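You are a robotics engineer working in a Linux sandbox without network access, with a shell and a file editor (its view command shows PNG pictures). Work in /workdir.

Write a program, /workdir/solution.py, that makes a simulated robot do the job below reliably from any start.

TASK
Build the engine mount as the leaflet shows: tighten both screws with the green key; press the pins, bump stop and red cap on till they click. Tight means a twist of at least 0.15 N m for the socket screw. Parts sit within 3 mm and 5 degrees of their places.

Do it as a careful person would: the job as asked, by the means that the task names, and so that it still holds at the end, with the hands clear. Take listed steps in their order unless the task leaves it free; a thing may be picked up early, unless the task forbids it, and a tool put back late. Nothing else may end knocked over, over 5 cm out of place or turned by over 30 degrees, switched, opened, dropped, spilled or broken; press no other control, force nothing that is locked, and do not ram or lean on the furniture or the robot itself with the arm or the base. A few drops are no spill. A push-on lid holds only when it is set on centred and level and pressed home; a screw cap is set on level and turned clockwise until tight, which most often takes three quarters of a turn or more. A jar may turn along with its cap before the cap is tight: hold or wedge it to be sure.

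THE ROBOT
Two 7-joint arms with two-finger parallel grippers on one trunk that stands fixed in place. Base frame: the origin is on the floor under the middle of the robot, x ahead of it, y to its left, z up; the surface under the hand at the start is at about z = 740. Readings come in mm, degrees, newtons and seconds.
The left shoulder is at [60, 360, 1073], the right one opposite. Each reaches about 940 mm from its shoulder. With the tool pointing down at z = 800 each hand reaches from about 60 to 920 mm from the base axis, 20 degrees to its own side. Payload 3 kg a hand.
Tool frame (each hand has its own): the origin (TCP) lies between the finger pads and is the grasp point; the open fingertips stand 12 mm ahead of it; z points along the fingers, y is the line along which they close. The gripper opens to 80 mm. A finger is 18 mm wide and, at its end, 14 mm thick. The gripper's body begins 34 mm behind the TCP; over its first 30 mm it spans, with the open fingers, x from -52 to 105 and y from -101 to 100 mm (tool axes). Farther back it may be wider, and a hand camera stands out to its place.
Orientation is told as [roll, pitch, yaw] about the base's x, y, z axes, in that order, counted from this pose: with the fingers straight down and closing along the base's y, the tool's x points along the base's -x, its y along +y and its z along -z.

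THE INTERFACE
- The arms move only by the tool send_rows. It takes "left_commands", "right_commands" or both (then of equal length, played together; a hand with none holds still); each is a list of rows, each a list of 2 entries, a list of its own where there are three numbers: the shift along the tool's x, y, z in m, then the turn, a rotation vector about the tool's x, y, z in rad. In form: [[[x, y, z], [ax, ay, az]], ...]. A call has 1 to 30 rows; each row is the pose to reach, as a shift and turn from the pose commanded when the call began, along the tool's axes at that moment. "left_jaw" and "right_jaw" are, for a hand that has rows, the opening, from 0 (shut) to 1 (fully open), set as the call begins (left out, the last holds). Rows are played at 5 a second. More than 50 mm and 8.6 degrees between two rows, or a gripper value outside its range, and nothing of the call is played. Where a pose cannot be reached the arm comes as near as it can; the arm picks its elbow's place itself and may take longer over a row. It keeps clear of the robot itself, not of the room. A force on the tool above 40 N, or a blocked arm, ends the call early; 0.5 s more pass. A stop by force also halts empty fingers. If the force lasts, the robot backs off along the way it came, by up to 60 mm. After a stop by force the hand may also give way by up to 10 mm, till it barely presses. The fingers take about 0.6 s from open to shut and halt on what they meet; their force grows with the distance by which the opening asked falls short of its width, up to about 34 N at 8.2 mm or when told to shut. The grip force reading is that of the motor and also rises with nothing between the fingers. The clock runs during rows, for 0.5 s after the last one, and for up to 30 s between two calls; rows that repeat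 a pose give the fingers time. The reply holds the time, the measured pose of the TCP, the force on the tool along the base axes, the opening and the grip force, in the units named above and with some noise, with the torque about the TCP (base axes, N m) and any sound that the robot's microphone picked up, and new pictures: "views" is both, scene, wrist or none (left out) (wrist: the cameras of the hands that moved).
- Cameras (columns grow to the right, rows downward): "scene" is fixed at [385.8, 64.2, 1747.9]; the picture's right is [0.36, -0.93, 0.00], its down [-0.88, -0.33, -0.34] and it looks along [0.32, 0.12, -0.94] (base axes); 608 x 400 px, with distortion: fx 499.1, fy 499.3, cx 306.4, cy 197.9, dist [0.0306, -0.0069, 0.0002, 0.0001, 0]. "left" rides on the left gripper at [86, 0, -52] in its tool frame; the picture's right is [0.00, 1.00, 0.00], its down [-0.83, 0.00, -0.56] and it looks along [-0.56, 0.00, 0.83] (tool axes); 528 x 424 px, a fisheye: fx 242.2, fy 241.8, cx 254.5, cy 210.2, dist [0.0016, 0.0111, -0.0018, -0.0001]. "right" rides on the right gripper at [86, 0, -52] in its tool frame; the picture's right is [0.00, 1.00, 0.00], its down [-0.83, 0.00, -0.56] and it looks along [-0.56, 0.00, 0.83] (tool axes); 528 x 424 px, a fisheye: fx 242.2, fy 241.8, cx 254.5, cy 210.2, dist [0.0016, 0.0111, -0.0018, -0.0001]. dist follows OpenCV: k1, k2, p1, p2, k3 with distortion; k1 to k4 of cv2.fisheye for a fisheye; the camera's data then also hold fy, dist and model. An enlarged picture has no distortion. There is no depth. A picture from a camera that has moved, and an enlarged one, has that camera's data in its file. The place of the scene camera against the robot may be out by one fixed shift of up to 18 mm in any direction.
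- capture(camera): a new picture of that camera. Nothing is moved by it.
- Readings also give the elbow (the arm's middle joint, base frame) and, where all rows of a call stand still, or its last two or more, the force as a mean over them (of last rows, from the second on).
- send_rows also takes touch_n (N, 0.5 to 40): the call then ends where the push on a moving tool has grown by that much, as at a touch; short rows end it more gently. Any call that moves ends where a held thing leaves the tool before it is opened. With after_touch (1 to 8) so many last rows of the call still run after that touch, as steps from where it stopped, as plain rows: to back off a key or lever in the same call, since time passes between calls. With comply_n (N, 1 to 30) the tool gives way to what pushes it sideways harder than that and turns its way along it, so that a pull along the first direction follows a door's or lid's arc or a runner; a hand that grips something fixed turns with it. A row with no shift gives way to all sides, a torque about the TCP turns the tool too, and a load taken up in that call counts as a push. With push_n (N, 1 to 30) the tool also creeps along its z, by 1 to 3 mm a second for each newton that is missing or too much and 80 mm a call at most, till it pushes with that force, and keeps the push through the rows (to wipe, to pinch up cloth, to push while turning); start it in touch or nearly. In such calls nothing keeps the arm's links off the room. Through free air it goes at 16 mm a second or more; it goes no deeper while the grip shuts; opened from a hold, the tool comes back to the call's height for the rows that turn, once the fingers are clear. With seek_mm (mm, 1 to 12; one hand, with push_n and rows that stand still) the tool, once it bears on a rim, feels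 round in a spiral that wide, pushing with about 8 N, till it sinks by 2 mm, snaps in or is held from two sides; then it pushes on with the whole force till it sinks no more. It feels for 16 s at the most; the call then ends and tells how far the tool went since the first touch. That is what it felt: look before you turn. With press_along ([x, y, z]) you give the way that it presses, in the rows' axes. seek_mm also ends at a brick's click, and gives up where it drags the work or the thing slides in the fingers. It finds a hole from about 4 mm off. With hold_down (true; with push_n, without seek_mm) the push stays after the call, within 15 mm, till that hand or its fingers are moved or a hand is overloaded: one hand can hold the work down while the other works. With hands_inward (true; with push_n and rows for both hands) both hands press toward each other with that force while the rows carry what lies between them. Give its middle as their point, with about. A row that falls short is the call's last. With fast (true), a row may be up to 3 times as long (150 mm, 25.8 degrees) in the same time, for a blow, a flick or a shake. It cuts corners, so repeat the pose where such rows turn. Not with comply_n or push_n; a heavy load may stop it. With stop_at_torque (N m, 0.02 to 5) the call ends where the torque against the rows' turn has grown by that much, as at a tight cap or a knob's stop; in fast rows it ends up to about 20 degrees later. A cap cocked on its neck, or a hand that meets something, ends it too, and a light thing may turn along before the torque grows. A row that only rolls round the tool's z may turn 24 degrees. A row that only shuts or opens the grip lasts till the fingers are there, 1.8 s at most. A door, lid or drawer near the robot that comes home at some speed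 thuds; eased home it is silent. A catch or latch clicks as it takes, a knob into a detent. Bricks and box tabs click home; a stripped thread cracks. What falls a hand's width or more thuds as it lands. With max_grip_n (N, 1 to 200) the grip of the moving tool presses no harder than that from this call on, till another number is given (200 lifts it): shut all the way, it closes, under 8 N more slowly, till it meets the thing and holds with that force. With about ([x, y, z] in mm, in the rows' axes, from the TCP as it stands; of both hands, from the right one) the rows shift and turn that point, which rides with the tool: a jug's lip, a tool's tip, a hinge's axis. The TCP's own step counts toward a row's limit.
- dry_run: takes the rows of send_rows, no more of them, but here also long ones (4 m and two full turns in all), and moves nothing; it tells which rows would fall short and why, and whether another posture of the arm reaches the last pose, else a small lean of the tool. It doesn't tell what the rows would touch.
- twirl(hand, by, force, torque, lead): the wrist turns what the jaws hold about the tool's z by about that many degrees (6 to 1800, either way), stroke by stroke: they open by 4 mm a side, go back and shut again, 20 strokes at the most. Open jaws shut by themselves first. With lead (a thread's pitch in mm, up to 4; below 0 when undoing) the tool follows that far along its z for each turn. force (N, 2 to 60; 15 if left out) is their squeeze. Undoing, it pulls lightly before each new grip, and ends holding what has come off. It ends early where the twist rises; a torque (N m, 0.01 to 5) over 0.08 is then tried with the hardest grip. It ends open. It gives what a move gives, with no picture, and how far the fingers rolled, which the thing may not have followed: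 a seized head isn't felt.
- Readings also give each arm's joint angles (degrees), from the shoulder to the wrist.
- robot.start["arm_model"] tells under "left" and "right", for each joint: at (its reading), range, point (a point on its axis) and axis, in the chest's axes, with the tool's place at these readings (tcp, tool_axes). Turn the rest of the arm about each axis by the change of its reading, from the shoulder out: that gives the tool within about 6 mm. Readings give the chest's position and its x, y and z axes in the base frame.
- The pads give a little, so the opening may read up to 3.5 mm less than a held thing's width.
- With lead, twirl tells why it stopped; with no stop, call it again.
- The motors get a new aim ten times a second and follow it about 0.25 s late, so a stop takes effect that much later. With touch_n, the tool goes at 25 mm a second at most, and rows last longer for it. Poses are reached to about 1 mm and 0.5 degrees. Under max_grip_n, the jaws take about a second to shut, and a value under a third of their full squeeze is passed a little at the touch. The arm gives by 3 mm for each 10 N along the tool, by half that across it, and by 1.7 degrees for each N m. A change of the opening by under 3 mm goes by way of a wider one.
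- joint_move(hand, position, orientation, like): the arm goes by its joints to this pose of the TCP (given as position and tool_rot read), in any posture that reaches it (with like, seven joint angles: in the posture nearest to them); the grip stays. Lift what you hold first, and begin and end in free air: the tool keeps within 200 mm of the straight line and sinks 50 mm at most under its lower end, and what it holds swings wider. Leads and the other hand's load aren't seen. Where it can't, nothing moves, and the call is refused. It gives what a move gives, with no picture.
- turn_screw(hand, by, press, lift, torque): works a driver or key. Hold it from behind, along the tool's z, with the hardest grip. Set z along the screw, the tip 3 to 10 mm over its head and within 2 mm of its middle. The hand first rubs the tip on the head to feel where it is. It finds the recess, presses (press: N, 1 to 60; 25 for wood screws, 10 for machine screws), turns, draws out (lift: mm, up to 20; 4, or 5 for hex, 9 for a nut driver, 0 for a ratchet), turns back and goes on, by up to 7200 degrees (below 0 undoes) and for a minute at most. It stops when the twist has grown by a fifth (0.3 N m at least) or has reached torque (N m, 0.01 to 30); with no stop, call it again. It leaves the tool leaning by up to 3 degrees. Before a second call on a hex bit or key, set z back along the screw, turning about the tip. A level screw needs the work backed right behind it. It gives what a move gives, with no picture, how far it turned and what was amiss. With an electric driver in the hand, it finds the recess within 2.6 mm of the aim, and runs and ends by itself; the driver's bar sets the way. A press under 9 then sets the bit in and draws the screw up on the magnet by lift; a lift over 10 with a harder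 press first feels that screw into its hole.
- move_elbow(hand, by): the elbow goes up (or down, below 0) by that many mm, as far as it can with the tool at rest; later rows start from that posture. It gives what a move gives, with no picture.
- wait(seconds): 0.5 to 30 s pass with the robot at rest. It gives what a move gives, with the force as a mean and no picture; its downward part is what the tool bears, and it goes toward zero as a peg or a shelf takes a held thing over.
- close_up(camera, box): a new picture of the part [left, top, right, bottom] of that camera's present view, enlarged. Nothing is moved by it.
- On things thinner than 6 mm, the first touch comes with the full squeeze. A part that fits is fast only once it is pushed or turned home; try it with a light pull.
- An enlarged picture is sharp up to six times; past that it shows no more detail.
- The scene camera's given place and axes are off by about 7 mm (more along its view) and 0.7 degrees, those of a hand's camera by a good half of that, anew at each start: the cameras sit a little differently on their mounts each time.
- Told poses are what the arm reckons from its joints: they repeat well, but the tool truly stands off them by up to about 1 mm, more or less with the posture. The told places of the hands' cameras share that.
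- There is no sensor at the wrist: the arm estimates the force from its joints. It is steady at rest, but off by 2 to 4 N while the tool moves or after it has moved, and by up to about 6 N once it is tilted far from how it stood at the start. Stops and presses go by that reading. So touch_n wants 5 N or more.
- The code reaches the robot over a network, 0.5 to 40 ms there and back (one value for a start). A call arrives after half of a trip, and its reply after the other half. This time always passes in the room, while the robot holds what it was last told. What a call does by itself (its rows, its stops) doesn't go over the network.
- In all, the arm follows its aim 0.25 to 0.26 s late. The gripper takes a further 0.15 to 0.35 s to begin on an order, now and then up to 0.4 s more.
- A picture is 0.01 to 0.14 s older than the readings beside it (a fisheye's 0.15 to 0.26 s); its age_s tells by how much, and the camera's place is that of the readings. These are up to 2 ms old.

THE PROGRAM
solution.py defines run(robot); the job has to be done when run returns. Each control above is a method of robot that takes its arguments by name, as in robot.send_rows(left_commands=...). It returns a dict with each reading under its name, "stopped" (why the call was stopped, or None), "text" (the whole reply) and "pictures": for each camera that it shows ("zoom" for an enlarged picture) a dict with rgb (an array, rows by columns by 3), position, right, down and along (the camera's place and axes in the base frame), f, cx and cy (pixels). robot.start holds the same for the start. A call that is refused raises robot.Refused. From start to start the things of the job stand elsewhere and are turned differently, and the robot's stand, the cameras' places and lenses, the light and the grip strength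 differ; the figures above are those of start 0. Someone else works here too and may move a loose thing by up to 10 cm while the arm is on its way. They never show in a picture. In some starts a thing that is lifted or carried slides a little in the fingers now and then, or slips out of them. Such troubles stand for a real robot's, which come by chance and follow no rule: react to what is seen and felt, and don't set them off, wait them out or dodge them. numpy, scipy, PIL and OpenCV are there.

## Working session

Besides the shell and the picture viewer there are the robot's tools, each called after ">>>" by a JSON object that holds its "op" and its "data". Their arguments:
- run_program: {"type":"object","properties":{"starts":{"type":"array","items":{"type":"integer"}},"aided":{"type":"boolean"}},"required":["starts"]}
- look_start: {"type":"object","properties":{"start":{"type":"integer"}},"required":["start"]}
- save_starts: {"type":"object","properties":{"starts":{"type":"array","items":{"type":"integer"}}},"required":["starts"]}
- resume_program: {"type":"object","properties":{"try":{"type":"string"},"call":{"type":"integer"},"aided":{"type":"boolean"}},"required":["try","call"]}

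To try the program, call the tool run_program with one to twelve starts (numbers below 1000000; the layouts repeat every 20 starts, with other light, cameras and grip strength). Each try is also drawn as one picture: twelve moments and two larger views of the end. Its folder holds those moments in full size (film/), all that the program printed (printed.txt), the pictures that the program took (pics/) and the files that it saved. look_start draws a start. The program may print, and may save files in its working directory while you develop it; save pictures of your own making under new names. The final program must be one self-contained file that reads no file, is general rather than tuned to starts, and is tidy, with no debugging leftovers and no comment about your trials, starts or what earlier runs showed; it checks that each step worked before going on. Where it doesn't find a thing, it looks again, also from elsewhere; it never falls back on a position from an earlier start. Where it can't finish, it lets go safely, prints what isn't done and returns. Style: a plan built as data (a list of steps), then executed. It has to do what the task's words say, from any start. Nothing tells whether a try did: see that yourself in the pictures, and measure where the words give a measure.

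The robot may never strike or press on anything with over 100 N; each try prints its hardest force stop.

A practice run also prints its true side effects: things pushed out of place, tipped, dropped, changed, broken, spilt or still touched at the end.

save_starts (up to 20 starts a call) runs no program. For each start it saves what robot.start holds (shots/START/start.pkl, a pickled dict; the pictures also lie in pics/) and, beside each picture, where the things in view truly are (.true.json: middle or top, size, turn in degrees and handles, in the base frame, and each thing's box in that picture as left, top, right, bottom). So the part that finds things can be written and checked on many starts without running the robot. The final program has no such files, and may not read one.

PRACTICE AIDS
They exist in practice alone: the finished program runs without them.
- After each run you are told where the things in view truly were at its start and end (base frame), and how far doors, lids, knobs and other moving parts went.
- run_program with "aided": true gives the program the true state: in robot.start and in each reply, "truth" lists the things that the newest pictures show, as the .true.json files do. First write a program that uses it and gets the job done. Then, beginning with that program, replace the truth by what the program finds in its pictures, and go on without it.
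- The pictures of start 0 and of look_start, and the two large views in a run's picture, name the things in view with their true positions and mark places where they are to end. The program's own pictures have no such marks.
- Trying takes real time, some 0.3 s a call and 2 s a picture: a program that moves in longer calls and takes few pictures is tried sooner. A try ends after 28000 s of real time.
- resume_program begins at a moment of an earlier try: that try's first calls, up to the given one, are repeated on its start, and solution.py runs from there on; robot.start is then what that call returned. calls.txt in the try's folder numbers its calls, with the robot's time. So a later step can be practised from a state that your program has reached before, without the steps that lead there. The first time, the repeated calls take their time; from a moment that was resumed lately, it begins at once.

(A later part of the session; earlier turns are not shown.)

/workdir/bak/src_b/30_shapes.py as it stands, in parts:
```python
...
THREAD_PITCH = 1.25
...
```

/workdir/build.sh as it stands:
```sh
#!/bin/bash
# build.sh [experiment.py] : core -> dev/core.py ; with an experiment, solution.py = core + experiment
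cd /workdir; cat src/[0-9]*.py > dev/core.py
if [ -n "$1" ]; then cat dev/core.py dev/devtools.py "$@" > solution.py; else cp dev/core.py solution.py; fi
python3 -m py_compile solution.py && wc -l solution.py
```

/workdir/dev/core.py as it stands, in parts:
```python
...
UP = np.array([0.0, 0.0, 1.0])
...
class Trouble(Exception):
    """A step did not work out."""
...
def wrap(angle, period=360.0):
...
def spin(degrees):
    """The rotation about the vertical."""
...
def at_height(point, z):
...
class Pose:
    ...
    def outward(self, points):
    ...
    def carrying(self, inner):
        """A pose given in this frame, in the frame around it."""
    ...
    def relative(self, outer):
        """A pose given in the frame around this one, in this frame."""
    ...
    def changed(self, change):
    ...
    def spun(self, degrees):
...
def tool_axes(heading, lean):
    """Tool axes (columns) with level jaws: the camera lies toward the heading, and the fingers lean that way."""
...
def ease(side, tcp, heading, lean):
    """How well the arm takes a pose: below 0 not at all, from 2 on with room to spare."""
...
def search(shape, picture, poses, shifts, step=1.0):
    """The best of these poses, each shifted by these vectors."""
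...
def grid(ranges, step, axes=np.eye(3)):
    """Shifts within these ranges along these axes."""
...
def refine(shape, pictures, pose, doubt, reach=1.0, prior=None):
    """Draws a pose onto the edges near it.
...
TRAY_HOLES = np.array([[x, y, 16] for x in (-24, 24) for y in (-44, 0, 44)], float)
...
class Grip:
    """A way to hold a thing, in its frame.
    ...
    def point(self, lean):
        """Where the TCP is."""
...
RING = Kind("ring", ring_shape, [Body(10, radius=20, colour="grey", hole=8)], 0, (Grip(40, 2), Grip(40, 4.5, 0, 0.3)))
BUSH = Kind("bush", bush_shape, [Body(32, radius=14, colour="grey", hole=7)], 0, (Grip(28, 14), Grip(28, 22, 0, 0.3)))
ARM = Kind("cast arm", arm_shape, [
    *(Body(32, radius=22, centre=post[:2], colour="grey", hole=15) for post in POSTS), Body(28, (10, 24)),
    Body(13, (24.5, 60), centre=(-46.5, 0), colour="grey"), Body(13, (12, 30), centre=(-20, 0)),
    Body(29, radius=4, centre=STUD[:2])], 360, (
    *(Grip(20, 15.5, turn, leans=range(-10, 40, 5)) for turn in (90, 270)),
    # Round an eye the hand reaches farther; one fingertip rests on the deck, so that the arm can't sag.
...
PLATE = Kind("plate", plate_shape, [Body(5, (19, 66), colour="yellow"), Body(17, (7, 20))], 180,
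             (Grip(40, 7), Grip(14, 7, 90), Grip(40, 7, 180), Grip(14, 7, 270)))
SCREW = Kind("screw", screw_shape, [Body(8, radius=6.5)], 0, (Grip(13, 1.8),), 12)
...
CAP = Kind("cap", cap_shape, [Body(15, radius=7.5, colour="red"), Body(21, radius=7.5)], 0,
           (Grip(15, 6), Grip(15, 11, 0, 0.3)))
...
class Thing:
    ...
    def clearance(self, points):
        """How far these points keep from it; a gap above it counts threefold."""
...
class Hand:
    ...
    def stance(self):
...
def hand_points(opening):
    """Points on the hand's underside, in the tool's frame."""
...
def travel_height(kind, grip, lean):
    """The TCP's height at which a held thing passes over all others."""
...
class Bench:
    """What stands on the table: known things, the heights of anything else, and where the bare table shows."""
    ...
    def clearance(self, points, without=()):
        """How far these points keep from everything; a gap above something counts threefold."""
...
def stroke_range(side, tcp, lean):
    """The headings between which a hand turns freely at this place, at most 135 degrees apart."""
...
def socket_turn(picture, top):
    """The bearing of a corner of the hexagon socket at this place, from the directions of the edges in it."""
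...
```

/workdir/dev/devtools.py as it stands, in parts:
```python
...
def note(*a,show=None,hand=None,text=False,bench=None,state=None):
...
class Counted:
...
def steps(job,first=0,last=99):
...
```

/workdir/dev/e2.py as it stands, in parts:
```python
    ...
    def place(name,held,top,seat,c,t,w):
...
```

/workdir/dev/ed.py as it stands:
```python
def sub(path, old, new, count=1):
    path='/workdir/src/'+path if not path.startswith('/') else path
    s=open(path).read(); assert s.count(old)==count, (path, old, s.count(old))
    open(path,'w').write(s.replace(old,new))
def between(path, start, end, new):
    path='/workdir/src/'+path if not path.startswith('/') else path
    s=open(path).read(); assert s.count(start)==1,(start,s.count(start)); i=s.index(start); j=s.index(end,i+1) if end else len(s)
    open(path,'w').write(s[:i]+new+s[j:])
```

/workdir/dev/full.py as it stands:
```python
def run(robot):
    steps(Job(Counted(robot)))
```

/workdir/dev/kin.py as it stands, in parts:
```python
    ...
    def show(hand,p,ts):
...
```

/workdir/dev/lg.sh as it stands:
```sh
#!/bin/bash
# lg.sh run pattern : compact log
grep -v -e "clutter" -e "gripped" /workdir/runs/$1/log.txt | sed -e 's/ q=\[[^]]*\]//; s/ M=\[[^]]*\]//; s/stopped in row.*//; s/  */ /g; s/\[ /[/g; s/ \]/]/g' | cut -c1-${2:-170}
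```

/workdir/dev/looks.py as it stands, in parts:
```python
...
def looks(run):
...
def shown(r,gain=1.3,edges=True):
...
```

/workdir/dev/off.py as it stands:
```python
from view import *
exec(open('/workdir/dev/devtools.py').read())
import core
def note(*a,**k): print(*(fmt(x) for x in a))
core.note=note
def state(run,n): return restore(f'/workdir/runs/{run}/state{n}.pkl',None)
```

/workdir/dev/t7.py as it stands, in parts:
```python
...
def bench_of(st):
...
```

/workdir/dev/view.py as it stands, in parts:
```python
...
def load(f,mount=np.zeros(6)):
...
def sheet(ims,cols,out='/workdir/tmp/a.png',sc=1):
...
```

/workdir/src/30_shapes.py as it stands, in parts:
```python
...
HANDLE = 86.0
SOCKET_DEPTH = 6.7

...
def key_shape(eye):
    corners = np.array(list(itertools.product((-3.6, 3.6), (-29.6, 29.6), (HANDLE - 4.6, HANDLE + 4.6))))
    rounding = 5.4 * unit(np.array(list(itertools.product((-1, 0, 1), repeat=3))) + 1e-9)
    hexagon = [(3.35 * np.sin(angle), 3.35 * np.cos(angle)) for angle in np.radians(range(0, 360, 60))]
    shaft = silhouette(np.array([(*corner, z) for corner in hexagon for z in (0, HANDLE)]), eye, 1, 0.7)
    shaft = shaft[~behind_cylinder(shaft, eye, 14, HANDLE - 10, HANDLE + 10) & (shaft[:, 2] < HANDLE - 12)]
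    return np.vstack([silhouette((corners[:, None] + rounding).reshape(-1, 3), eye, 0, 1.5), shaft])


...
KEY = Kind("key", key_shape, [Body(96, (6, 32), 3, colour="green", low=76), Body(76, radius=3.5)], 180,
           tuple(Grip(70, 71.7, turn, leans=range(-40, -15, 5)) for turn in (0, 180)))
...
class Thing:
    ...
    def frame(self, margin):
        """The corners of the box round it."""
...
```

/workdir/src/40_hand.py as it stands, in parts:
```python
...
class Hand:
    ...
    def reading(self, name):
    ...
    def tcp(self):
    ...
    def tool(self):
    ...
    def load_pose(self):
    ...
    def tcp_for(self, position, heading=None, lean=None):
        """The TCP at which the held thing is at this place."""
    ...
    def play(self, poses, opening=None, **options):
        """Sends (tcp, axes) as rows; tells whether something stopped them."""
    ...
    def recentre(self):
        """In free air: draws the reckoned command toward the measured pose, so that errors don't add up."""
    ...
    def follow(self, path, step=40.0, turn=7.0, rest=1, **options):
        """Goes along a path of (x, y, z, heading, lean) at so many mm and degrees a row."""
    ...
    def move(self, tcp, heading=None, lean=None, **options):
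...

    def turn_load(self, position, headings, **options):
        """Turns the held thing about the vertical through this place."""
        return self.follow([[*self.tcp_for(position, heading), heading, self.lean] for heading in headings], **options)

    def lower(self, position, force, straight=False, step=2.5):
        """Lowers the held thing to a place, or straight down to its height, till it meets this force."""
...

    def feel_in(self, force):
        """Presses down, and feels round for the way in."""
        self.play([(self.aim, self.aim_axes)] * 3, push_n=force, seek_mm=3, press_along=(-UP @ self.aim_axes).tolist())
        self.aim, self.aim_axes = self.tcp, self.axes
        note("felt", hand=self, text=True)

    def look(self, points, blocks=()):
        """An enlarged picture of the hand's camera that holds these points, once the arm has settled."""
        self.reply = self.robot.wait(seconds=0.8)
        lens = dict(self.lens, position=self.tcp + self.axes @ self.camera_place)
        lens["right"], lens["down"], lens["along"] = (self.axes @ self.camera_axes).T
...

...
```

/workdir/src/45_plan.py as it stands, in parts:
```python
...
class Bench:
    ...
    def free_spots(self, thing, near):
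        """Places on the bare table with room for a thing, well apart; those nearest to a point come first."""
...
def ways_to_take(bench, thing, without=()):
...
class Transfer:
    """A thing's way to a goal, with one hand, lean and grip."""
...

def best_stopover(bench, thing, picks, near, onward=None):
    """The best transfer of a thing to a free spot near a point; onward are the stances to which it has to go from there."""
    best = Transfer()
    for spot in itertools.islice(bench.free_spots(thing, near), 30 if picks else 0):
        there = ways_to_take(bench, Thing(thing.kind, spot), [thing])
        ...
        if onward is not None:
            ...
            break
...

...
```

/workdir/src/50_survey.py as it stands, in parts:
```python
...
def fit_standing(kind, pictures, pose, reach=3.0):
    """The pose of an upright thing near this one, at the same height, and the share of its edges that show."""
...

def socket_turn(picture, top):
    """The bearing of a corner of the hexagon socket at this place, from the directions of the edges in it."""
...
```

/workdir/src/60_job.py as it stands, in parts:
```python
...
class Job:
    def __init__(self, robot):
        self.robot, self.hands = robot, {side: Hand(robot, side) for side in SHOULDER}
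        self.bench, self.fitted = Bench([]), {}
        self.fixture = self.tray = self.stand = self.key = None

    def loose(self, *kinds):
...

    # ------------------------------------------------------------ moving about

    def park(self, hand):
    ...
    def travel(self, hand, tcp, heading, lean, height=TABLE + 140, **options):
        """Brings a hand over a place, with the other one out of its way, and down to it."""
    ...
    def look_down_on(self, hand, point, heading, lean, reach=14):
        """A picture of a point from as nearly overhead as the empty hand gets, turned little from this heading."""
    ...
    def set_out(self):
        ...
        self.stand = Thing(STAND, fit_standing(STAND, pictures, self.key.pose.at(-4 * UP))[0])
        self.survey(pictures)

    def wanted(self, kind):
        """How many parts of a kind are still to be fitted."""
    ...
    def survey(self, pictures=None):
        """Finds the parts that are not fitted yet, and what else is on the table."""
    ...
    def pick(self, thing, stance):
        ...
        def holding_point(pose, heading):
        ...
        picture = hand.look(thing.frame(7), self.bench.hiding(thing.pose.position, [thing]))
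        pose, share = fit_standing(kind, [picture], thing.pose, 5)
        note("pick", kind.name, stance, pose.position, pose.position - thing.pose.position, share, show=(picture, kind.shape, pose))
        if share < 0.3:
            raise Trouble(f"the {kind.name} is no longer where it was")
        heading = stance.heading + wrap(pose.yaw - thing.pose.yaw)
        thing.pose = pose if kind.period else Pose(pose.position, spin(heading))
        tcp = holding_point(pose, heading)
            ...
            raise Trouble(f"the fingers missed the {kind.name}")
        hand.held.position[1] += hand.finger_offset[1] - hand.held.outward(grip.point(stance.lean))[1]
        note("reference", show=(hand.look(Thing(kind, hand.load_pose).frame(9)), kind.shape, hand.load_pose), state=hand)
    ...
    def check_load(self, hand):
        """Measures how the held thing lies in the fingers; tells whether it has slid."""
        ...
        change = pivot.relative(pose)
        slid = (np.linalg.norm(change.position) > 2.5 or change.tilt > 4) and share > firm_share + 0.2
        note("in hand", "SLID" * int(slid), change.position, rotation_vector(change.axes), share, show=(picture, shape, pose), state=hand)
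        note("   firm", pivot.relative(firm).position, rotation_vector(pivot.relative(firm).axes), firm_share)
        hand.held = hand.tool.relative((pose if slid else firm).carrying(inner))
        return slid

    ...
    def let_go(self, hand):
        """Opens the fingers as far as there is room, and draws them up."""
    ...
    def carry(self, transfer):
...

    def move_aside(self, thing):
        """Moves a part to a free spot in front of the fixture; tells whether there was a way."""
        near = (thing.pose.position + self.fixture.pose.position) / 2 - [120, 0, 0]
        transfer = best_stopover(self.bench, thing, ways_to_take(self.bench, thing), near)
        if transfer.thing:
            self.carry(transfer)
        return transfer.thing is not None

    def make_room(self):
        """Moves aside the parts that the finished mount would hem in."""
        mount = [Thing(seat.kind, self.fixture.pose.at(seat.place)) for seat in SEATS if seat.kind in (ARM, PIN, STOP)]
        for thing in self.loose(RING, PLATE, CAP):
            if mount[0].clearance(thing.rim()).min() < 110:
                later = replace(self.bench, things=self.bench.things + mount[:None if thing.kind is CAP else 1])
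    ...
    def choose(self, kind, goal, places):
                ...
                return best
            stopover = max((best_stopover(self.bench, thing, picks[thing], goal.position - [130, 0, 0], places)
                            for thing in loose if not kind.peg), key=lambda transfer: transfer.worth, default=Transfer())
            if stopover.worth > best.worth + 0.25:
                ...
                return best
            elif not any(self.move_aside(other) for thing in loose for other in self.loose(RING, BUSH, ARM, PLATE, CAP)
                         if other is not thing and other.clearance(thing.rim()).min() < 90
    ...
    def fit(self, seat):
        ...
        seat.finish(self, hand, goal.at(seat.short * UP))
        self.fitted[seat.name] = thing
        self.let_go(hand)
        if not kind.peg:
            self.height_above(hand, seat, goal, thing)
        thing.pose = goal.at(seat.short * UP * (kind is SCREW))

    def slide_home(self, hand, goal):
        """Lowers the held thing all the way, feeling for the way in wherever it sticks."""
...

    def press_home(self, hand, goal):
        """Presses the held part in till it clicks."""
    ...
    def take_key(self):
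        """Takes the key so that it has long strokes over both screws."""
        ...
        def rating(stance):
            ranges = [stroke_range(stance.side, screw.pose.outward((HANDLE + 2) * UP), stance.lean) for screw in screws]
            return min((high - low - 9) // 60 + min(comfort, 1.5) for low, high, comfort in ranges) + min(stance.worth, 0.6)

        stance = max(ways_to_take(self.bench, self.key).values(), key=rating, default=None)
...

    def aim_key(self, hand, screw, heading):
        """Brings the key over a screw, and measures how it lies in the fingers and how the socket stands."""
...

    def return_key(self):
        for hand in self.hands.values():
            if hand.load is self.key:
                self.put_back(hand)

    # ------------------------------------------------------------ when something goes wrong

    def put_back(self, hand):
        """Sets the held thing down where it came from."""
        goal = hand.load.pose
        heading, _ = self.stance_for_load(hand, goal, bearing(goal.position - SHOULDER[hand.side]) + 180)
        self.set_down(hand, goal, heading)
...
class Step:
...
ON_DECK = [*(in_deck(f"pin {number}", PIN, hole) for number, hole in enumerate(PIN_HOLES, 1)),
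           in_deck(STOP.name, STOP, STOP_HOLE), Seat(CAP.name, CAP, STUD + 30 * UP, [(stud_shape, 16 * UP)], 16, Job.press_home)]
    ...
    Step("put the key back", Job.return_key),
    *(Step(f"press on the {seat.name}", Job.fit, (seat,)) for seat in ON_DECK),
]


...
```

```bash
cd /workdir && cat > tmp/e.py <<'E'
import sys; sys.path.insert(0,'/workdir/dev')
from ed import *
f='60_job.py'
sub('30_shapes.py','(-29.6, 29.6)','(-29.25, 29.25)')
sub('30_shapes.py','SOCKET_DEPTH = 6.7','SOCKET_DEPTH = 5.5\nTHREAD_PITCH = 1.25')
between(f,'    def aim_key(','    def return_key(','''    def sight_socket(self, hand, screw):
        """Measures where a screw's head is and how its socket stands."""
        picture = hand.look(screw.frame(5))
        pose = search(head_shape, picture, [screw.pose], grid([4, 4, 0], 0.3), 0.4)
        pose, share = refine(head_shape, [picture], pose, [2, 2, 0, 0, 0, 0], 0.6)
        note("socket", pose.position, pose.position - screw.pose.position, share, wrap(socket_turn(picture, pose.outward(8 * UP)) - screw.pose.yaw, 60), show=(picture, head_shape, pose))
        if share < 0.25:
            raise Trouble("the screw's head doesn't show")
        screw.pose = Pose(pose.position, spin(socket_turn(picture, pose.outward(8 * UP))))

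    def enter_socket(self, hand, screw, high, aside, misses):
        """Sets the key into a screw's socket, at a heading that leaves a long stroke; tells whether it went in."""
        def matching():
            return high - (high - hand.heading - screw.pose.yaw + hand.load_pose.yaw + 90) % 60

        hand.turn_load(screw.pose.outward(22 * UP), np.linspace(hand.heading, matching(), 9), step=6, turn=8)
        hand.recentre()
        self.check_load(hand)
        if misses:
            self.sight_socket(hand, screw)
        top, heading, lean = screw.pose.outward(8 * UP) + aside, matching(), hand.upright_lean
        hand.move(hand.tcp_for(top + 4 * UP, heading, lean), heading, lean, step=5, turn=5, rest=2)
        hand.recentre()
        hand.lower(top - (SOCKET_DEPTH + 2.5) * UP, 7, step=4)
        if misses > 1 and hand.load_pose.position[2] > top[2] - 3:
            hand.feel_in(8)
        return abs(hand.load_pose.position[2] - top[2] + SOCKET_DEPTH + 0.5) < 3

    def draw_key(self, hand):
        """Takes the twist off the key and draws it straight up, rocking it if it sticks."""
        tip = hand.load_pose.position
        for turn in (5, -3, 6, -3):
            hand.turn_load(hand.load_pose.position, [hand.heading + turn])
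            if not hand.move(hand.tcp_for(tip + 9 * UP), step=4, touch_n=14):
                return
            note("STUCK", hand.load_pose.position - tip, hand=hand)
        raise Trouble("the key sticks in the socket")

    def tighten(self, seat):
        """Turns a screw down with the key, stroke by stroke, till it is seated and the twist has risen twice running."""
        hand = next((hand for hand in self.hands.values() if hand.load is self.key), None) or self.take_key()
        screw, seated = self.fitted[seat.name], self.fixture.pose.outward(seat.place)[2]
        _, high, _ = stroke_range(hand.side, screw.pose.outward((HANDLE + 2) * UP), hand.lean)
        self.travel(hand, hand.tcp_for(screw.pose.outward(24 * UP), high - 30), high - 30, hand.lean,
                    travel_height(KEY, hand.hold, hand.lean))
        self.sight_socket(hand, screw)
        misses, asides = 0, np.zeros((2, 3))
        for _ in range(70):
            low, high, _ = stroke_range(hand.side, screw.pose.outward((HANDLE + 2) * UP), hand.lean)
            if not self.enter_socket(hand, screw, high, asides[0], misses):
                misses += 1
                note("MISS", misses, hand.load_pose.position - screw.pose.position)
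                self.draw_key(hand)
                if misses > 6:
                    raise Trouble("the key doesn't go into the socket")
                continue
            misses, first, start = 0, hand.heading, hand.load_pose.position
            axis = at_height(screw.pose.position, start[2])
            tight = hand.turn_load(np.linspace(*(axis + asides - 1.5 * UP), 13), np.linspace(first, low, 13), stop_at_torque=0.35)
            end = hand.load_pose.position
            # The socket draws the key onto its true axis, which corrects the aim at both ends of the stroke.
            asides += 0.5 * np.clip([start, end] - axis - asides, -1.5, 1.5) * [[1, 1, 0], [not tight, not tight, 0]]
            height = screw.pose.position[2] - THREAD_PITCH * max(first - hand.heading - 6, 0) / 360
            height += 0.3 * (end[2] + SOCKET_DEPTH - 8 - height)
            screw.pose = Pose(at_height(axis, max(height, seated - 0.5)), spin(hand.load_pose.yaw + 96))
            note("stroke", tight, first, hand.heading, hand.lean, start - axis, end - axis, end[2] + SOCKET_DEPTH - 8, height, hand.reading("moment"))
            tight = tight and hand.turn_load(end - UP, hand.heading - np.arange(2, 25, 2), turn=2, stop_at_torque=0.4)
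            screw.pose.axes = spin(hand.load_pose.yaw + 96)
            self.draw_key(hand)
            if tight and height < seated + 2.2:
                note("tight", height - seated, hand=hand)
                return
        raise Trouble("the screw doesn't come tight")

''')
sub(f,"""        hand.held = hand.tool.relative((pose if slid else firm).carrying(inner))
""","""        hand.held = hand.tool.relative((pose if slid or (kind is KEY and share > 0.5) else firm).carrying(inner))
""")
sub(f,"share > firm_share + 0.2","share > firm_share + 0.25 * (kind is not KEY)")
sub('40_hand.py','''    def turn_load(self, position, headings, **options):
        """Turns the held thing about the vertical through this place."""
        return self.follow([[*self.tcp_for(position, heading), heading, self.lean] for heading in headings], **options)
''','''    def turn_load(self, places, headings, **options):
        """Turns the held thing about the vertical through a place, or through one for each heading."""
        places = np.broadcast_to(places, (len(headings), 3))
        return self.follow([[*self.tcp_for(place, heading), heading, self.lean] for place, heading in zip(places, headings)],
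                           **options)
''')
E
python3 tmp/e.py && ./build.sh && cat dev/t12.py | head -60
```

```text
1666 solution.py
from t7 import *
import core
core.note=lambda *a,**k: None
class Dry(Job):
    def __init__(s,st):
        s.bench,F=bench_of(st); s.fitted={}; s.fixture,s.tray,s.stand,s.key=s.bench.things[:4]; s.out=[]; s.hands={}
    def carry(s,t):
        s.out.append(f'MOVE {t.thing.kind.name}{t.thing.pose.position[:2].round()}->{t.goal.position[:2].round()} {t.worth:.2f}'); t.thing.pose=t.goal
    def fit(s,seat):
        kind,goal=seat.kind,s.fixture.pose.at(seat.place)
        places=stances(s.bench,Thing(kind,goal.at(seat.short*UP)),2.5,period=kind.period,sweep=THREAD_SWEEP*(kind is SCREW))
        t=s.choose(kind,goal,places); s.fitted[seat.name]=t.thing; t.thing.pose=goal.at(seat.short*UP*(kind is SCREW))
        w=min(t.pick.worth,t.place.worth)
        if w<.5 or kind is ARM: s.out.append(f'{seat.name} {fm(t.pick)}>{fm(t.place)} w{t.pick.grip.width}')
    def pick(s,thing,st): 
        s.out.append('key '+fm(st)+str([np.round(stroke_range(st.side,s.fitted[f'screw {i}'].pose.outward(88*UP),st.lean),1) for i in (1,2)])); s.hands[st.side]=None
for st in map(int,sys.argv[1:]):
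    j=Dry(st); t0=time.time()
    for step in PLAN[1:]:
        try:
            if step.action is Job.fit: j.fit(*step.arguments)
            elif step.action is Job.make_room: j.make_room()
            elif step.name=='tighten screw 1': j.take_key()
        except Trouble as e: j.out.append(f'FAIL {step.name}: {e}')
    print(st,f'{time.time()-t0:.0f}s',' | '.join(j.out),flush=True)
```

```bash
cd /workdir/dev && cat t7.py | head -40; cat > t15.py <<'E'
from t7 import *
import core
b,F=bench_of(5)
cap=[t for t in b.things if t.kind is CAP][0]; print(cap.pose.position,[ (t.kind.name,t.pose.position.round()) for t in b.things if np.linalg.norm(t.pose.position-cap.pose.position)<150])
H=np.arange(-90,480,5.)
for tip in (6,11,15):
  for lean in (-40,-30,-20,20,30,40,45,50,55,60):
    g=Grip(15,tip); tcp=cap.pose.outward(g.point(lean))
    e=np.minimum(ease('right',tcp,H,lean),ease('right',tcp+100*UP,H,lean))
    pts=hand_points(23)@tool_axes(H,lean).transpose(0,2,1)+tcp
    room=b.clearance(pts,[cap]).min(1); ok=e>0.1
    if ok.any(): i=np.where(ok,room,-99).argmax(); print(tip,lean,H[i],round(e[i],2),round(room[i],1))
E
python3 t15.py
```

```text
from view import *
import re,time
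def layout(st):
    T={}
    for f in glob.glob(f'/workdir/shots/{st}/pics/*.true.json')+glob.glob(f'/workdir/shots/{st}/*.true.json'):
        j=json.load(open(f)); j=j['things'] if isinstance(j,dict) else j
        for t in j: T[t['name'],tuple(t.get('centre',t.get('middle')))]=t
    return list(T.values())
def bench_of(st):
    T=layout(st); get=lambda n:[t for t in T if n in t['name']]
    if get('bump'): f=np.array(get('bump')[0]['centre'])+[56,181,0]
    else: f=np.array(get('foot')[0]['centre'])
    f[2]=740; F=Pose(f)
    th=[Thing(FIXTURE,F),Thing(TRAY,F.at([-80,-225,0])),Thing(STAND,F.at([40,-220,0])),Thing(KEY,F.at([40,-220,4]))]
    th+=[Thing(k,F.at([x,y,16])) for k,x,y in ((SCREW,-104,-181),(SCREW,-104,-225),(PIN,-104,-269),(PIN,-56,-225),(STOP,-56,-181))]
    for n,k in (('ring',RING),('bush',BUSH),('arm',ARM),('plate',PLATE),('cap',CAP)):
        for t in get(n):
            p=Pose(at_height(t['centre'],740),spin(t['yaw']+90))
            th.append(Thing(k,p.at([24.5,0,0]) if k is ARM else p))
    cl=np.zeros(CELLS.shape[:2]); cl[(CELLS[...,1]>f[1]+400)&(CELLS[...,0]>640)]=50
    cl=np.maximum(cl,1.7*(CELLS[...,0]-945))
    return Bench(th,cl,cl<=0),F
def fm(s): return f"{s.side[0]}c{s.heading:.0f}t{s.lean}/{s.worth:.2f}" if s else '-'
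if __name__=='__main__':
  for st in map(int,sys.argv[1:]):
    b,F=bench_of(st); t=[t for t in b.things if t.kind is ARM][0]
    b.things=[x for x in b.things if x.kind is not BUSH]
    goal=F.at(30*UP); t0=time.time()
    pl=stances(b,Thing(ARM,goal),2.5); pk=ways_to_take(b,t); d=best_transfer(t,goal,pk,pl)
    out=f"{st} foot{F.position[:2]} arm{t.pose.position[:2].round()} bestplace {fm(max(pl.values(),key=lambda s:s.worth,default=None))} bestpick {fm(max(pk.values(),key=lambda s:s.worth,default=None))} direct {d.worth:.2f} {fm(d.pick)} {fm(d.place)}"
    if d.worth<.4 and pl:
        s=best_stopover(b,t,pk,goal.position-[130,0,0],pl); out+=f" STOP {s.worth:.2f} {s.goal and s.goal.position[:2]} {fm(s.pick)} {fm(s.place)}"
    print(out,round(time.time()-t0))
[ 900. -329.  740.] [('key stand', array([ 858., -330.,  740.])), ('key', array([ 858., -330.,  744.])), ('pin', array([ 762., -335.,  756.])), ('bump stop', array([ 762., -291.,  756.])), ('cap', array([ 900., -329.,  740.]))]
6 -40 175.0 0.27 -6.9
6 -30 140.0 1.15 -8.2
6 -20 180.0 1.38 -4.9
6 20 360.0 1.38 -7.3
6 30 320.0 1.15 -8.2
6 40 355.0 0.27 -6.9
6 45 35.0 2.05 -8.2
6 50 15.0 0.45 -8.4
6 55 45.0 2.28 -8.8
6 60 15.0 0.13 -17.3
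11 -40 175.0 0.27 -6.9
11 -30 140.0 1.29 -8.2
11 -20 180.0 1.51 -4.9
11 20 360.0 1.51 -7.3
11 30 320.0 1.29 -8.2
11 40 355.0 0.27 -6.9
11 45 35.0 2.0 -8.2
11 50 15.0 0.45 -8.4
11 55 325.0 2.14 -8.5
11 60 325.0 1.71 -8.7
15 -40 175.0 0.28 -6.9
15 -30 140.0 1.39 -8.2
15 -20 180.0 1.61 -4.9
15 20 360.0 1.61 -7.3
15 30 320.0 1.39 -8.2
15 40 355.0 0.28 -6.9
15 45 35.0 1.97 -8.2
15 50 15.0 0.45 -8.4
15 55 325.0 2.15 -8.5
15 60 325.0 1.71 -8.7
```

```bash
cd /workdir && cat > tmp/e.py <<'E'
import sys; sys.path.insert(0,'/workdir/dev')
from ed import *
f='60_job.py'
sub('45_plan.py','''def best_stopover(bench, thing, picks, near, onward=None):
    """The best transfer of a thing to a free spot near a point; onward are the stances to which it has to go from there."""
    best = Transfer()
    for spot in itertools.islice(bench.free_spots(thing, near), 30 if picks else 0):''','''def best_stopover(bench, thing, picks, spots, onward=None):
    """The best transfer of a thing to one of these spots; onward are the stances to which it has to go from there."""
    best = Transfer()
    for spot in itertools.islice(spots, 30 if picks else 0):''')
between(f,'    def move_aside(','    def make_room(','''    def move_aside(self, thing):
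        """Moves a part to a free spot in front of the fixture, or the key to an empty hole; tells whether there was a way."""
        spots = self.bench.free_spots(thing, (thing.pose.position + self.fixture.pose.position) / 2 - [120, 0, 0])
        if thing is self.key:
            spots = [Pose(at_height(hole, thing.pose.position[2]), thing.pose.axes) for hole in self.tray.pose.outward(TRAY_HOLES)
                     if all(np.linalg.norm(other.pose.position - hole) > 10 for other in self.bench.things)]
            spots.sort(key=lambda spot: -np.linalg.norm(spot.position - thing.pose.position))
        transfer = best_stopover(self.bench, thing, ways_to_take(self.bench, thing), spots)
        if transfer.thing:
            self.carry(transfer)
        return transfer.thing is not None

''')
sub(f,"""            stopover = max((best_stopover(self.bench, thing, picks[thing], goal.position - [130, 0, 0], places)
                            for thing in loose if not kind.peg), key=lambda transfer: transfer.worth, default=Transfer())""",
"""            stopovers = [best_stopover(self.bench, thing, picks[thing], self.bench.free_spots(thing, goal.position - [130, 0, 0]), places)
                         for thing in loose if not kind.peg]
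            stopover = max(stopovers, key=lambda transfer: transfer.worth, default=Transfer())""")
sub(f,"self.loose(RING, BUSH, ARM, PLATE, CAP)","self.loose(RING, BUSH, ARM, PLATE, CAP) + [self.key]")
between(f,'    def return_key(','    # ------------------------------------------------------------ when something goes wrong','''    def return_key(self):
        """Sets the key into its stand as it stood, unless it is there."""
        hand = self.holder(self.key)
        if hand is None and np.linalg.norm(self.key.pose.position - self.key_home.position) > 8:
            hand = self.take_key()
        if hand:
            self.put_back(hand, self.key_home)

''')
sub(f,'''    def put_back(self, hand):
        """Sets the held thing down where it came from."""
        goal = hand.load.pose
''','''    def put_back(self, hand, goal=None):
        """Sets the held thing down at a goal, or else where it came from."""
        goal = goal or hand.load.pose
''')
sub(f,"hand = next((hand for hand in self.hands.values() if hand.load is self.key), None) or self.take_key()","hand = self.holder(self.key) or self.take_key()")
sub(f,'''    # ------------------------------------------------------------ moving about
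''','''    def holder(self, thing):
        return next((hand for hand in self.hands.values() if hand.load is thing), None)

    # ------------------------------------------------------------ moving about
''')
sub(f,"self.fixture = self.tray = self.stand = self.key = None","self.fixture = self.tray = self.stand = self.key = self.key_home = None")
sub(f,"""        self.survey(pictures)

    def wanted""","""        self.key_home = Pose(self.stand.pose.outward(4 * UP), self.key.pose.axes)
        self.survey(pictures)

    def wanted""")
sub(f,"""            return min((high - low - 9) // 60 + min(comfort, 1.5) for low, high, comfort in ranges) + min(stance.worth, 0.6)
""","""            strokes = [(high - low - 9) // 60 + min(comfort, 1.5) for low, high, comfort in ranges]
            return min(strokes, default=0) + min(stance.worth, 0.6)
""")
sub(f,"""        pose, share = fit_standing(kind, [picture], thing.pose, 5)
        note("pick\"""","""        pose, share = fit_leaning(kind, picture, thing.pose) if kind is KEY else fit_standing(kind, [picture], thing.pose, 5)
        note("pick\"""")
sub(f,"pose.position - thing.pose.position, share, show=(picture, kind.shape, pose))\n        if share < 0.3:\n            raise Trouble(f\"the {kind.name} is no","pose.position - thing.pose.position, share, pose.tilt, show=(picture, kind.shape, pose))\n        if share < 0.3:\n            raise Trouble(f\"the {kind.name} is no")
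sub(f,"thing.pose = pose if kind.period else Pose(pose.position, spin(heading))","thing.pose = Pose(pose.position, spin(pose.yaw if kind.period else heading))")
sub(f,"""        hand.held.position[1] += hand""","""        if pose.tilt > 2:
            hand.move(holding_point(thing.pose, heading), step=4)
            hand.held = hand.tool.relative(thing.pose)
        hand.held.position[1] += hand""")
sub(f,'''    *(Step(f"press on the {seat.name}", Job.fit, (seat,)) for seat in ON_DECK),
''','''    *(Step(f"press on the {seat.name}", Job.fit, (seat,)) for seat in ON_DECK),
    Step("leave the key in its stand", Job.return_key),
''')
sub('50_survey.py','''def socket_turn(''','''def fit_leaning(kind, picture, pose):
    """The pose of a thing that stands in a hole here and may lean in it, and the share of its edges that show."""
    leans = [pose.changed(np.array([0, 0, 0, *lean])) for lean in grid([18, 18, 0], 2) if np.linalg.norm(lean) < 19]
    pose = search(kind.shape, picture, leans, grid([2, 2, 0], 1, pose.axes), 1.5)
    pose = search(kind.shape, picture, [pose.spun(turn) for turn in range(-12, 13, 2)], grid([2, 2, 1], 0.5, pose.axes), 0.8)
    return refine(kind.shape, [picture], pose, [2, 2, 0.5, 2, 2, 3], 1.5)


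def socket_turn(''')
E
python3 tmp/e.py && cat > dev/e20.py <<'E'
def truth_key(job,tag):
    h=job.hands['right']; p=job.look_down_on(h,job.key.pose.position+60*UP,180,0,70); note(tag,[t for t in TRUTH[0] if 'key' in t['name'] or 'cap' in t['name']],show=(p,key_shape,job.key.pose))
def run(robot):
    job=Job(Counted(robot)); steps(job,0,1)
    try:
        job.move_aside(job.key); truth_key(job,'parked')
        job.move_aside(job.loose(CAP)[0])
        job.return_key(); truth_key(job,'home')
    except Exception: note(traceback.format_exc())
E
./build.sh dev/e20.py
```

```text
1798 solution.py
```

>>> {"op": "run_program", "data": {"starts": [5,6], "aided": true}}

```text
start 5: the program ran to its end; ended at 260 s after 97 calls; force stops 0; side effects: em key is still touched; picture: runs/030_start5/film.png
truly, at the start (base frame, mm): rubber ring middle [720.0, 194.0, 745.0], turned 171.0 degrees; rubber ring middle [645.0, 180.0, 745.0], turned 96.0 degrees; rubber ring middle [731.0, 81.0, 745.0], turned 154.0 degrees; rubber ring middle [810.0, 145.0, 745.0], turned 119.0 degrees; mount bush middle [809.0, 71.0, 756.0], turned 157.0 degrees; mount bush middle [665.0, 123.0, 756.0], turned 174.0 degrees; cast mount arm middle [666.0, -85.0, 756.0], turned 57.0 degrees; ribbed top plate middle [616.0, -266.0, 748.0], turned 129.0 degrees; socket screw middle [714.0, -291.0, 754.0], turned -90.0 degrees; socket screw middle [714.0, -335.0, 754.0], turned -90.0 degrees; locating pin middle [714.0, -379.0, 761.0], turned -90.0 degrees; locating pin middle [762.0, -335.0, 761.0], turned -90.0 degrees; orange bump stop middle [762.0, -291.0, 761.0], turned -90.0 degrees; red thread cap middle [900.0, -329.0, 750.0], turned -91.0 degrees; green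 t-handle key middle [858.0, -330.0, 792.0], turned -90.0 degrees; mount foot middle [818.0, -110.0, 782.0], turned -90.0 degrees
truly, at the end (base frame, mm): rubber ring middle [720.0, 194.0, 745.0], turned 171.0 degrees; rubber ring middle [645.0, 180.0, 745.0], turned 96.0 degrees; rubber ring middle [731.0, 81.0, 745.0], turned 154.0 degrees; rubber ring middle [810.0, 145.0, 745.0], turned 119.0 degrees; mount bush middle [809.0, 71.0, 756.0], turned 157.0 degrees; mount bush middle [665.0, 123.0, 756.0], turned 174.0 degrees; cast mount arm middle [666.0, -85.0, 756.0], turned 57.0 degrees; ribbed top plate middle [616.0, -266.0, 748.0], turned 129.0 degrees; socket screw middle [714.0, -291.0, 754.0], turned -90.0 degrees; socket screw middle [714.0, -335.0, 754.0], turned -90.0 degrees; locating pin middle [714.0, -379.0, 761.0], turned -90.0 degrees; locating pin middle [762.0, -335.0, 761.0], turned -90.0 degrees; orange bump stop middle [762.0, -291.0, 761.0], turned -90.0 degrees; red thread cap middle [900.0, -329.0, 750.0], turned -91.0 degrees; green t-handle key middle [759.0, -393.0, 804.0], turned -90.0 degrees; mount foot middle [818.0, -110.0, 782.0], turned -90.0 degrees

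start 6: the program ran to its end; ended at 260 s after 97 calls; force stops 0; side effects: em key is still touched; picture: runs/030_start6/film.png
truly, at the start (base frame, mm): rubber ring middle [738.0, 28.0, 745.0], turned 162.0 degrees; rubber ring middle [839.0, 149.0, 745.0], turned 172.0 degrees; rubber ring middle [805.0, 314.0, 745.0], turned -115.0 degrees; rubber ring middle [640.0, 378.0, 745.0], turned -10.0 degrees; mount bush middle [731.0, -80.0, 756.0], turned 144.0 degrees; mount bush middle [750.0, 145.0, 756.0], turned -154.0 degrees; cast mount arm middle [638.0, 136.0, 756.0], turned 79.0 degrees; ribbed top plate middle [620.0, -223.0, 748.0], turned 176.0 degrees; socket screw middle [714.0, -191.0, 754.0], turned -90.0 degrees; socket screw middle [714.0, -235.0, 754.0], turned -90.0 degrees; locating pin middle [714.0, -279.0, 761.0], turned -90.0 degrees; locating pin middle [762.0, -235.0, 761.0], turned -90.0 degrees; orange bump stop middle [762.0, -191.0, 761.0], turned -90.0 degrees; red thread cap middle [860.0, -311.0, 750.0], turned 16.0 degrees; green t-handle key middle [858.0, -230.0, 792.0], turned -90.0 degrees; green plug middle [770.0, 433.0, 763.0], turned 90.0 degrees
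truly, at the end (base frame, mm): rubber ring middle [738.0, 28.0, 745.0], turned 162.0 degrees; rubber ring middle [839.0, 149.0, 745.0], turned 172.0 degrees; rubber ring middle [805.0, 314.0, 745.0], turned -115.0 degrees; rubber ring middle [640.0, 378.0, 745.0], turned -10.0 degrees; mount bush middle [731.0, -80.0, 756.0], turned 144.0 degrees; mount bush middle [750.0, 145.0, 756.0], turned -154.0 degrees; cast mount arm middle [638.0, 136.0, 756.0], turned 79.0 degrees; ribbed top plate middle [620.0, -223.0, 748.0], turned 176.0 degrees; socket screw middle [714.0, -191.0, 754.0], turned -90.0 degrees; socket screw middle [714.0, -235.0, 754.0], turned -90.0 degrees; locating pin middle [714.0, -279.0, 761.0], turned -90.0 degrees; locating pin middle [762.0, -235.0, 761.0], turned -90.0 degrees; orange bump stop middle [762.0, -191.0, 761.0], turned -90.0 degrees; red thread cap middle [860.0, -311.0, 750.0], turned 16.0 degrees; green t-handle key middle [759.0, -292.0, 804.0], turned -90.0 degrees; mount foot middle [818.0, -10.0, 782.0], turned -90.0 degrees
```

```bash
cd /workdir; dev/lg.sh 030_start5 220 | tail -22; dev/lg.sh 030_start6 200 | head -14; cd dev; python3 looks.py 030_start5 4 .7 2 3 4
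```

```text
[93] felt | p=[760.9 -385.5 842.1] F=[3.2 2.5 7.] w=69.5 the right tool went since the : [-0.1, -3.2, 0.0]
[94] lowered True [-1.67 -6.44 13.1] | p=[760.1 -385.6 842.3] F=[0.8 1.6 0.9] w=69.5 
[95] felt | p=[760.4 -388.8 842.1] F=[1.1 1.7 9.4] w=69.5 the right tool went since the : [0.4, -3.2, 0.0]
[96] lowered True [-1.94 -9.48 13.1] | p=[759.4 -389.5 842.3] F=[-0.7 1.3 1.6] w=69.5 
[97] felt | p=[759.1 -393.1 842.1] F=[2.3 1.9 9.] w=69.5 the right tool went since the : [-0.2, -3.0, 0.0]
[97] Traceback (most recent call last):
 File "solution.py", line 1795, in run
 job.move_aside(job.key); truth_key(job,'parked')
 ~~~~~~~~~~~~~~^^^^^^^^^
 File "solution.py", line 1363, in move_aside
 self.carry(transfer)
 ~~~~~~~~~~^^^^^^^^^^
 File "solution.py", line 1352, in carry
 self.set_down(self.hands[transfer.pick.side], transfer.goal, transfer.place.heading)
 ~~~~~~~~~~~~~^^^^^^^^^^^^^^^^^^^^^^^^^^^^^^^^^^^^^^^^^^^^^^^^^^^^^^^^^^^^^^^^^^^^^^^
 File "solution.py", line 1345, in set_down
 self.slide_home(hand, goal)
 ~~~~~~~~~~~~~~~^^^^^^^^^^^^
 File "solution.py", line 1466, in slide_home
 raise Trouble(f"the {hand.load.kind.name} doesn't go down")
<run_path>.Trouble: the key doesn't go down

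[0] == STEP 0 find the parts t 0.00 cpu 1 00:44:48
[38] camera 24 [-4.32 -2.09 -1.14 0.25 0.06 0.1 3.14 -1.58 -5.08] 0.16
[41] fingers [0. 0.31 -0.] 0.50
[61] camera 24 [2.02 2.52 -0.7 -0.37 0.39 -0.47 2.22 -1.82 -5.05] 0.12
[64] fingers [0. -0.07 0.] 0.49
[65] found fixture 1 0.81[818.01 -10.69]
[65] found tray 1 0.86[737.78 -234.87]
[65] found key 2 0.53[857.59 -230.25] 0.09[752.83 436.76]
[65] found cast arm 1 0.81[613.59 140.01]
[65] found plate 2 0.70[620.04 -223.08] 0.17[551.39 -217.25]
[65] found ring 4 0.83[640.42 376.85] 0.81[737.81 27.06] 0.81[837.9 147.86] 0.80[804.82 312.33]
[65] found bush 11 0.60[749.81 143.54] 0.59[730.34 -80.2] 0.12[751.06 617.16]
[65] found cap 1 0.84[859.78 -311.28]
[72] tray bump stop 0.71[762.28 -191.02] 0.11[762.08 -278.59] 0.08[712.89 -191.66]
```

```bash
cd /workdir && dev/lg.sh 030_start5 220 | sed -n '/carry/,/\[93\]/p'; ls runs/030_start5/pics | tail -12; cd dev; python3 - <<'E'
from looks import *
import glob
fs=sorted(glob.glob('/workdir/runs/030_start5/pics/*_zoom.png'))
L=looks('030_start5'); ims=[bgr(load(f),1.3) for f in fs[20:22]]+[shown(L[n]) for n in sorted(L)]
sheet(ims,3,sc=.8)
E
```

```text
[72] carry key 0.78 [761.58 -379.06 744.] <r c180 t-20 w70 tip71.7 turn180 0.99> <r c180 t-20 w70 tip71.7 turn180 0.69>
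[77] pick key <r c180 t-20 w70 tip71.7 turn180 0.99> [856.52 -329.81 744.33] [-0.99 0.83 0.33] 0.80 0.46 #2
[82] reference #3 TRUE [-1.55 0.02 -0.43] tilt 0 vs 0
[88] in hand [-2. 0.17 -0.83] [-0.37 0.1 -0.02] 0.90 #4 TRUE [-1.75 0.41 -0.73] tilt 0 vs 0
[88] firm [0.73 0.32 -0.] [-0.44 1.54 0.06] 0.75
[90] lowered True [1.09 -0.2 13.1] | p=[761.8 -379.5 842.3] F=[0.2 1.5 1.5] w=69.5 
[91] felt | p=[761.3 -382.7 842.4] F=[2.6 2.5 7.9] w=69.5 the right tool went since the : [-0.6, -3.1, 0.0]
[92] lowered True [-0.47 -3.34 13.2] | p=[761.6 -382.2 842.4] F=[0.8 1.1 2.2] w=69.5 
[93] felt | p=[760.9 -385.5 842.1] F=[3.2 2.5 7.] w=69.5 the right tool went since the : [-0.1, -3.2, 0.0]
 self.carry(transfer)
 ~~~~~~~~~~^^^^^^^^^^
 File "solution.py", line 1352, in carry
 self.set_down(self.hands[transfer.pick.side], transfer.goal, transfer.place.heading)
 ~~~~~~~~~~~~~^^^^^^^^^^^^^^^^^^^^^^^^^^^^^^^^^^^^^^^^^^^^^^^^^^^^^^^^^^^^^^^^^^^^^^^
 File "solution.py", line 1345, in set_down
 self.slide_home(hand, goal)
 ~~~~~~~~~~~~~~~^^^^^^^^^^^^
 File "solution.py", line 1466, in slide_home
 raise Trouble(f"the {hand.load.kind.name} doesn't go down")
<run_path>.Trouble: the key doesn't go down

079_zoom.json
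079_zoom.png
085_zoom.json
085_zoom.png
088_zoom.json
088_zoom.png
094_zoom.json
094_zoom.png
100_zoom.json
100_zoom.png
107_zoom.json
107_zoom.png
```

View /workdir/tmp/a.png

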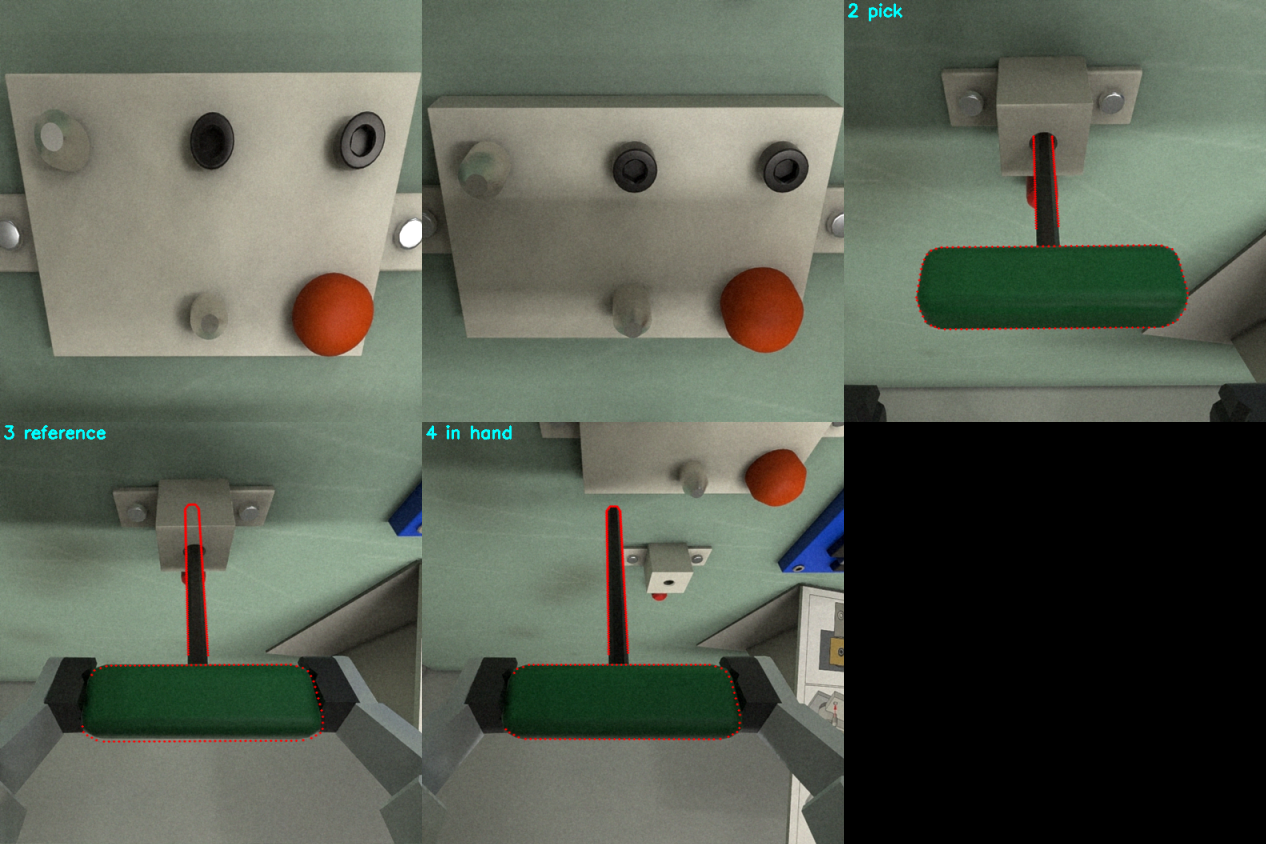

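```bash
cd /workdir && cat > tmp/e.py <<'E'
import sys; sys.path.insert(0,'/workdir/dev')
from ed import *
f='60_job.py'
between(f,"            spots = [Pose(at_height(hole, thing.pose.position[2])","        transfer = best_stopover(self.bench, thing, ways","""            spots = [Pose(floor, thing.pose.axes) for floor in self.empty_holes]
""")
sub(f,"self.bench, self.fitted = Bench([]), {}","self.bench, self.fitted, self.empty_holes = Bench([]), {}, []")
sub(f,"""        self.fitted[seat.name] = thing
""","""        self.fitted[seat.name] = thing
        if kind is SCREW:
            self.empty_holes.append(thing.pose.position - kind.peg * UP)
""")
sub(f,"""        self.slide_home(hand, goal)
        self.let_go(hand)
        thing.pose.position[2] = goal.position[2]
""","""        self.slide_home(hand, goal, beyond=6)
        self.let_go(hand)
        if thing.kind is not KEY:
            thing.pose.position[2] = goal.position[2]
""")
between(f,"    def slide_home(","    def press_home(",'''    def slide_home(self, hand, goal, beyond=1.5):
        """Lowers the held thing all the way, feeling for the way in wherever it sticks."""
        for attempt in range(5):
            hand.lower(goal.position - beyond * UP, 8, straight=attempt > 0)
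            if hand.load_pose.position[2] < goal.position[2] + 1.8:
                return
            hand.feel_in(9 + 2 * attempt, 3 + attempt // 2)
        raise Trouble(f"the {hand.load.kind.name} doesn't go down")

''')
between('40_hand.py',"    def feel_in(","    def look(",'''    def feel_in(self, force, reach=3):
        """Presses down and feels round for the way in; if there is none, goes back to where it began."""
        start = self.tcp
        self.play([(self.aim, self.aim_axes)] * 3, push_n=force, seek_mm=reach, press_along=(-UP @ self.aim_axes).tolist())
        self.aim, self.aim_axes = self.tcp, self.axes
        note("felt", self.tcp - start, hand=self, text=True)
        if self.tcp[2] > start[2] - 0.8 and np.linalg.norm(self.tcp - start) > 2:
            self.follow([[*(place + UP), self.heading, self.lean] for place in (self.tcp, start)], step=3)

''')
E
python3 tmp/e.py && ./build.sh dev/full.py && cp -r src bak/src_c
```

```text
1795 solution.py
```

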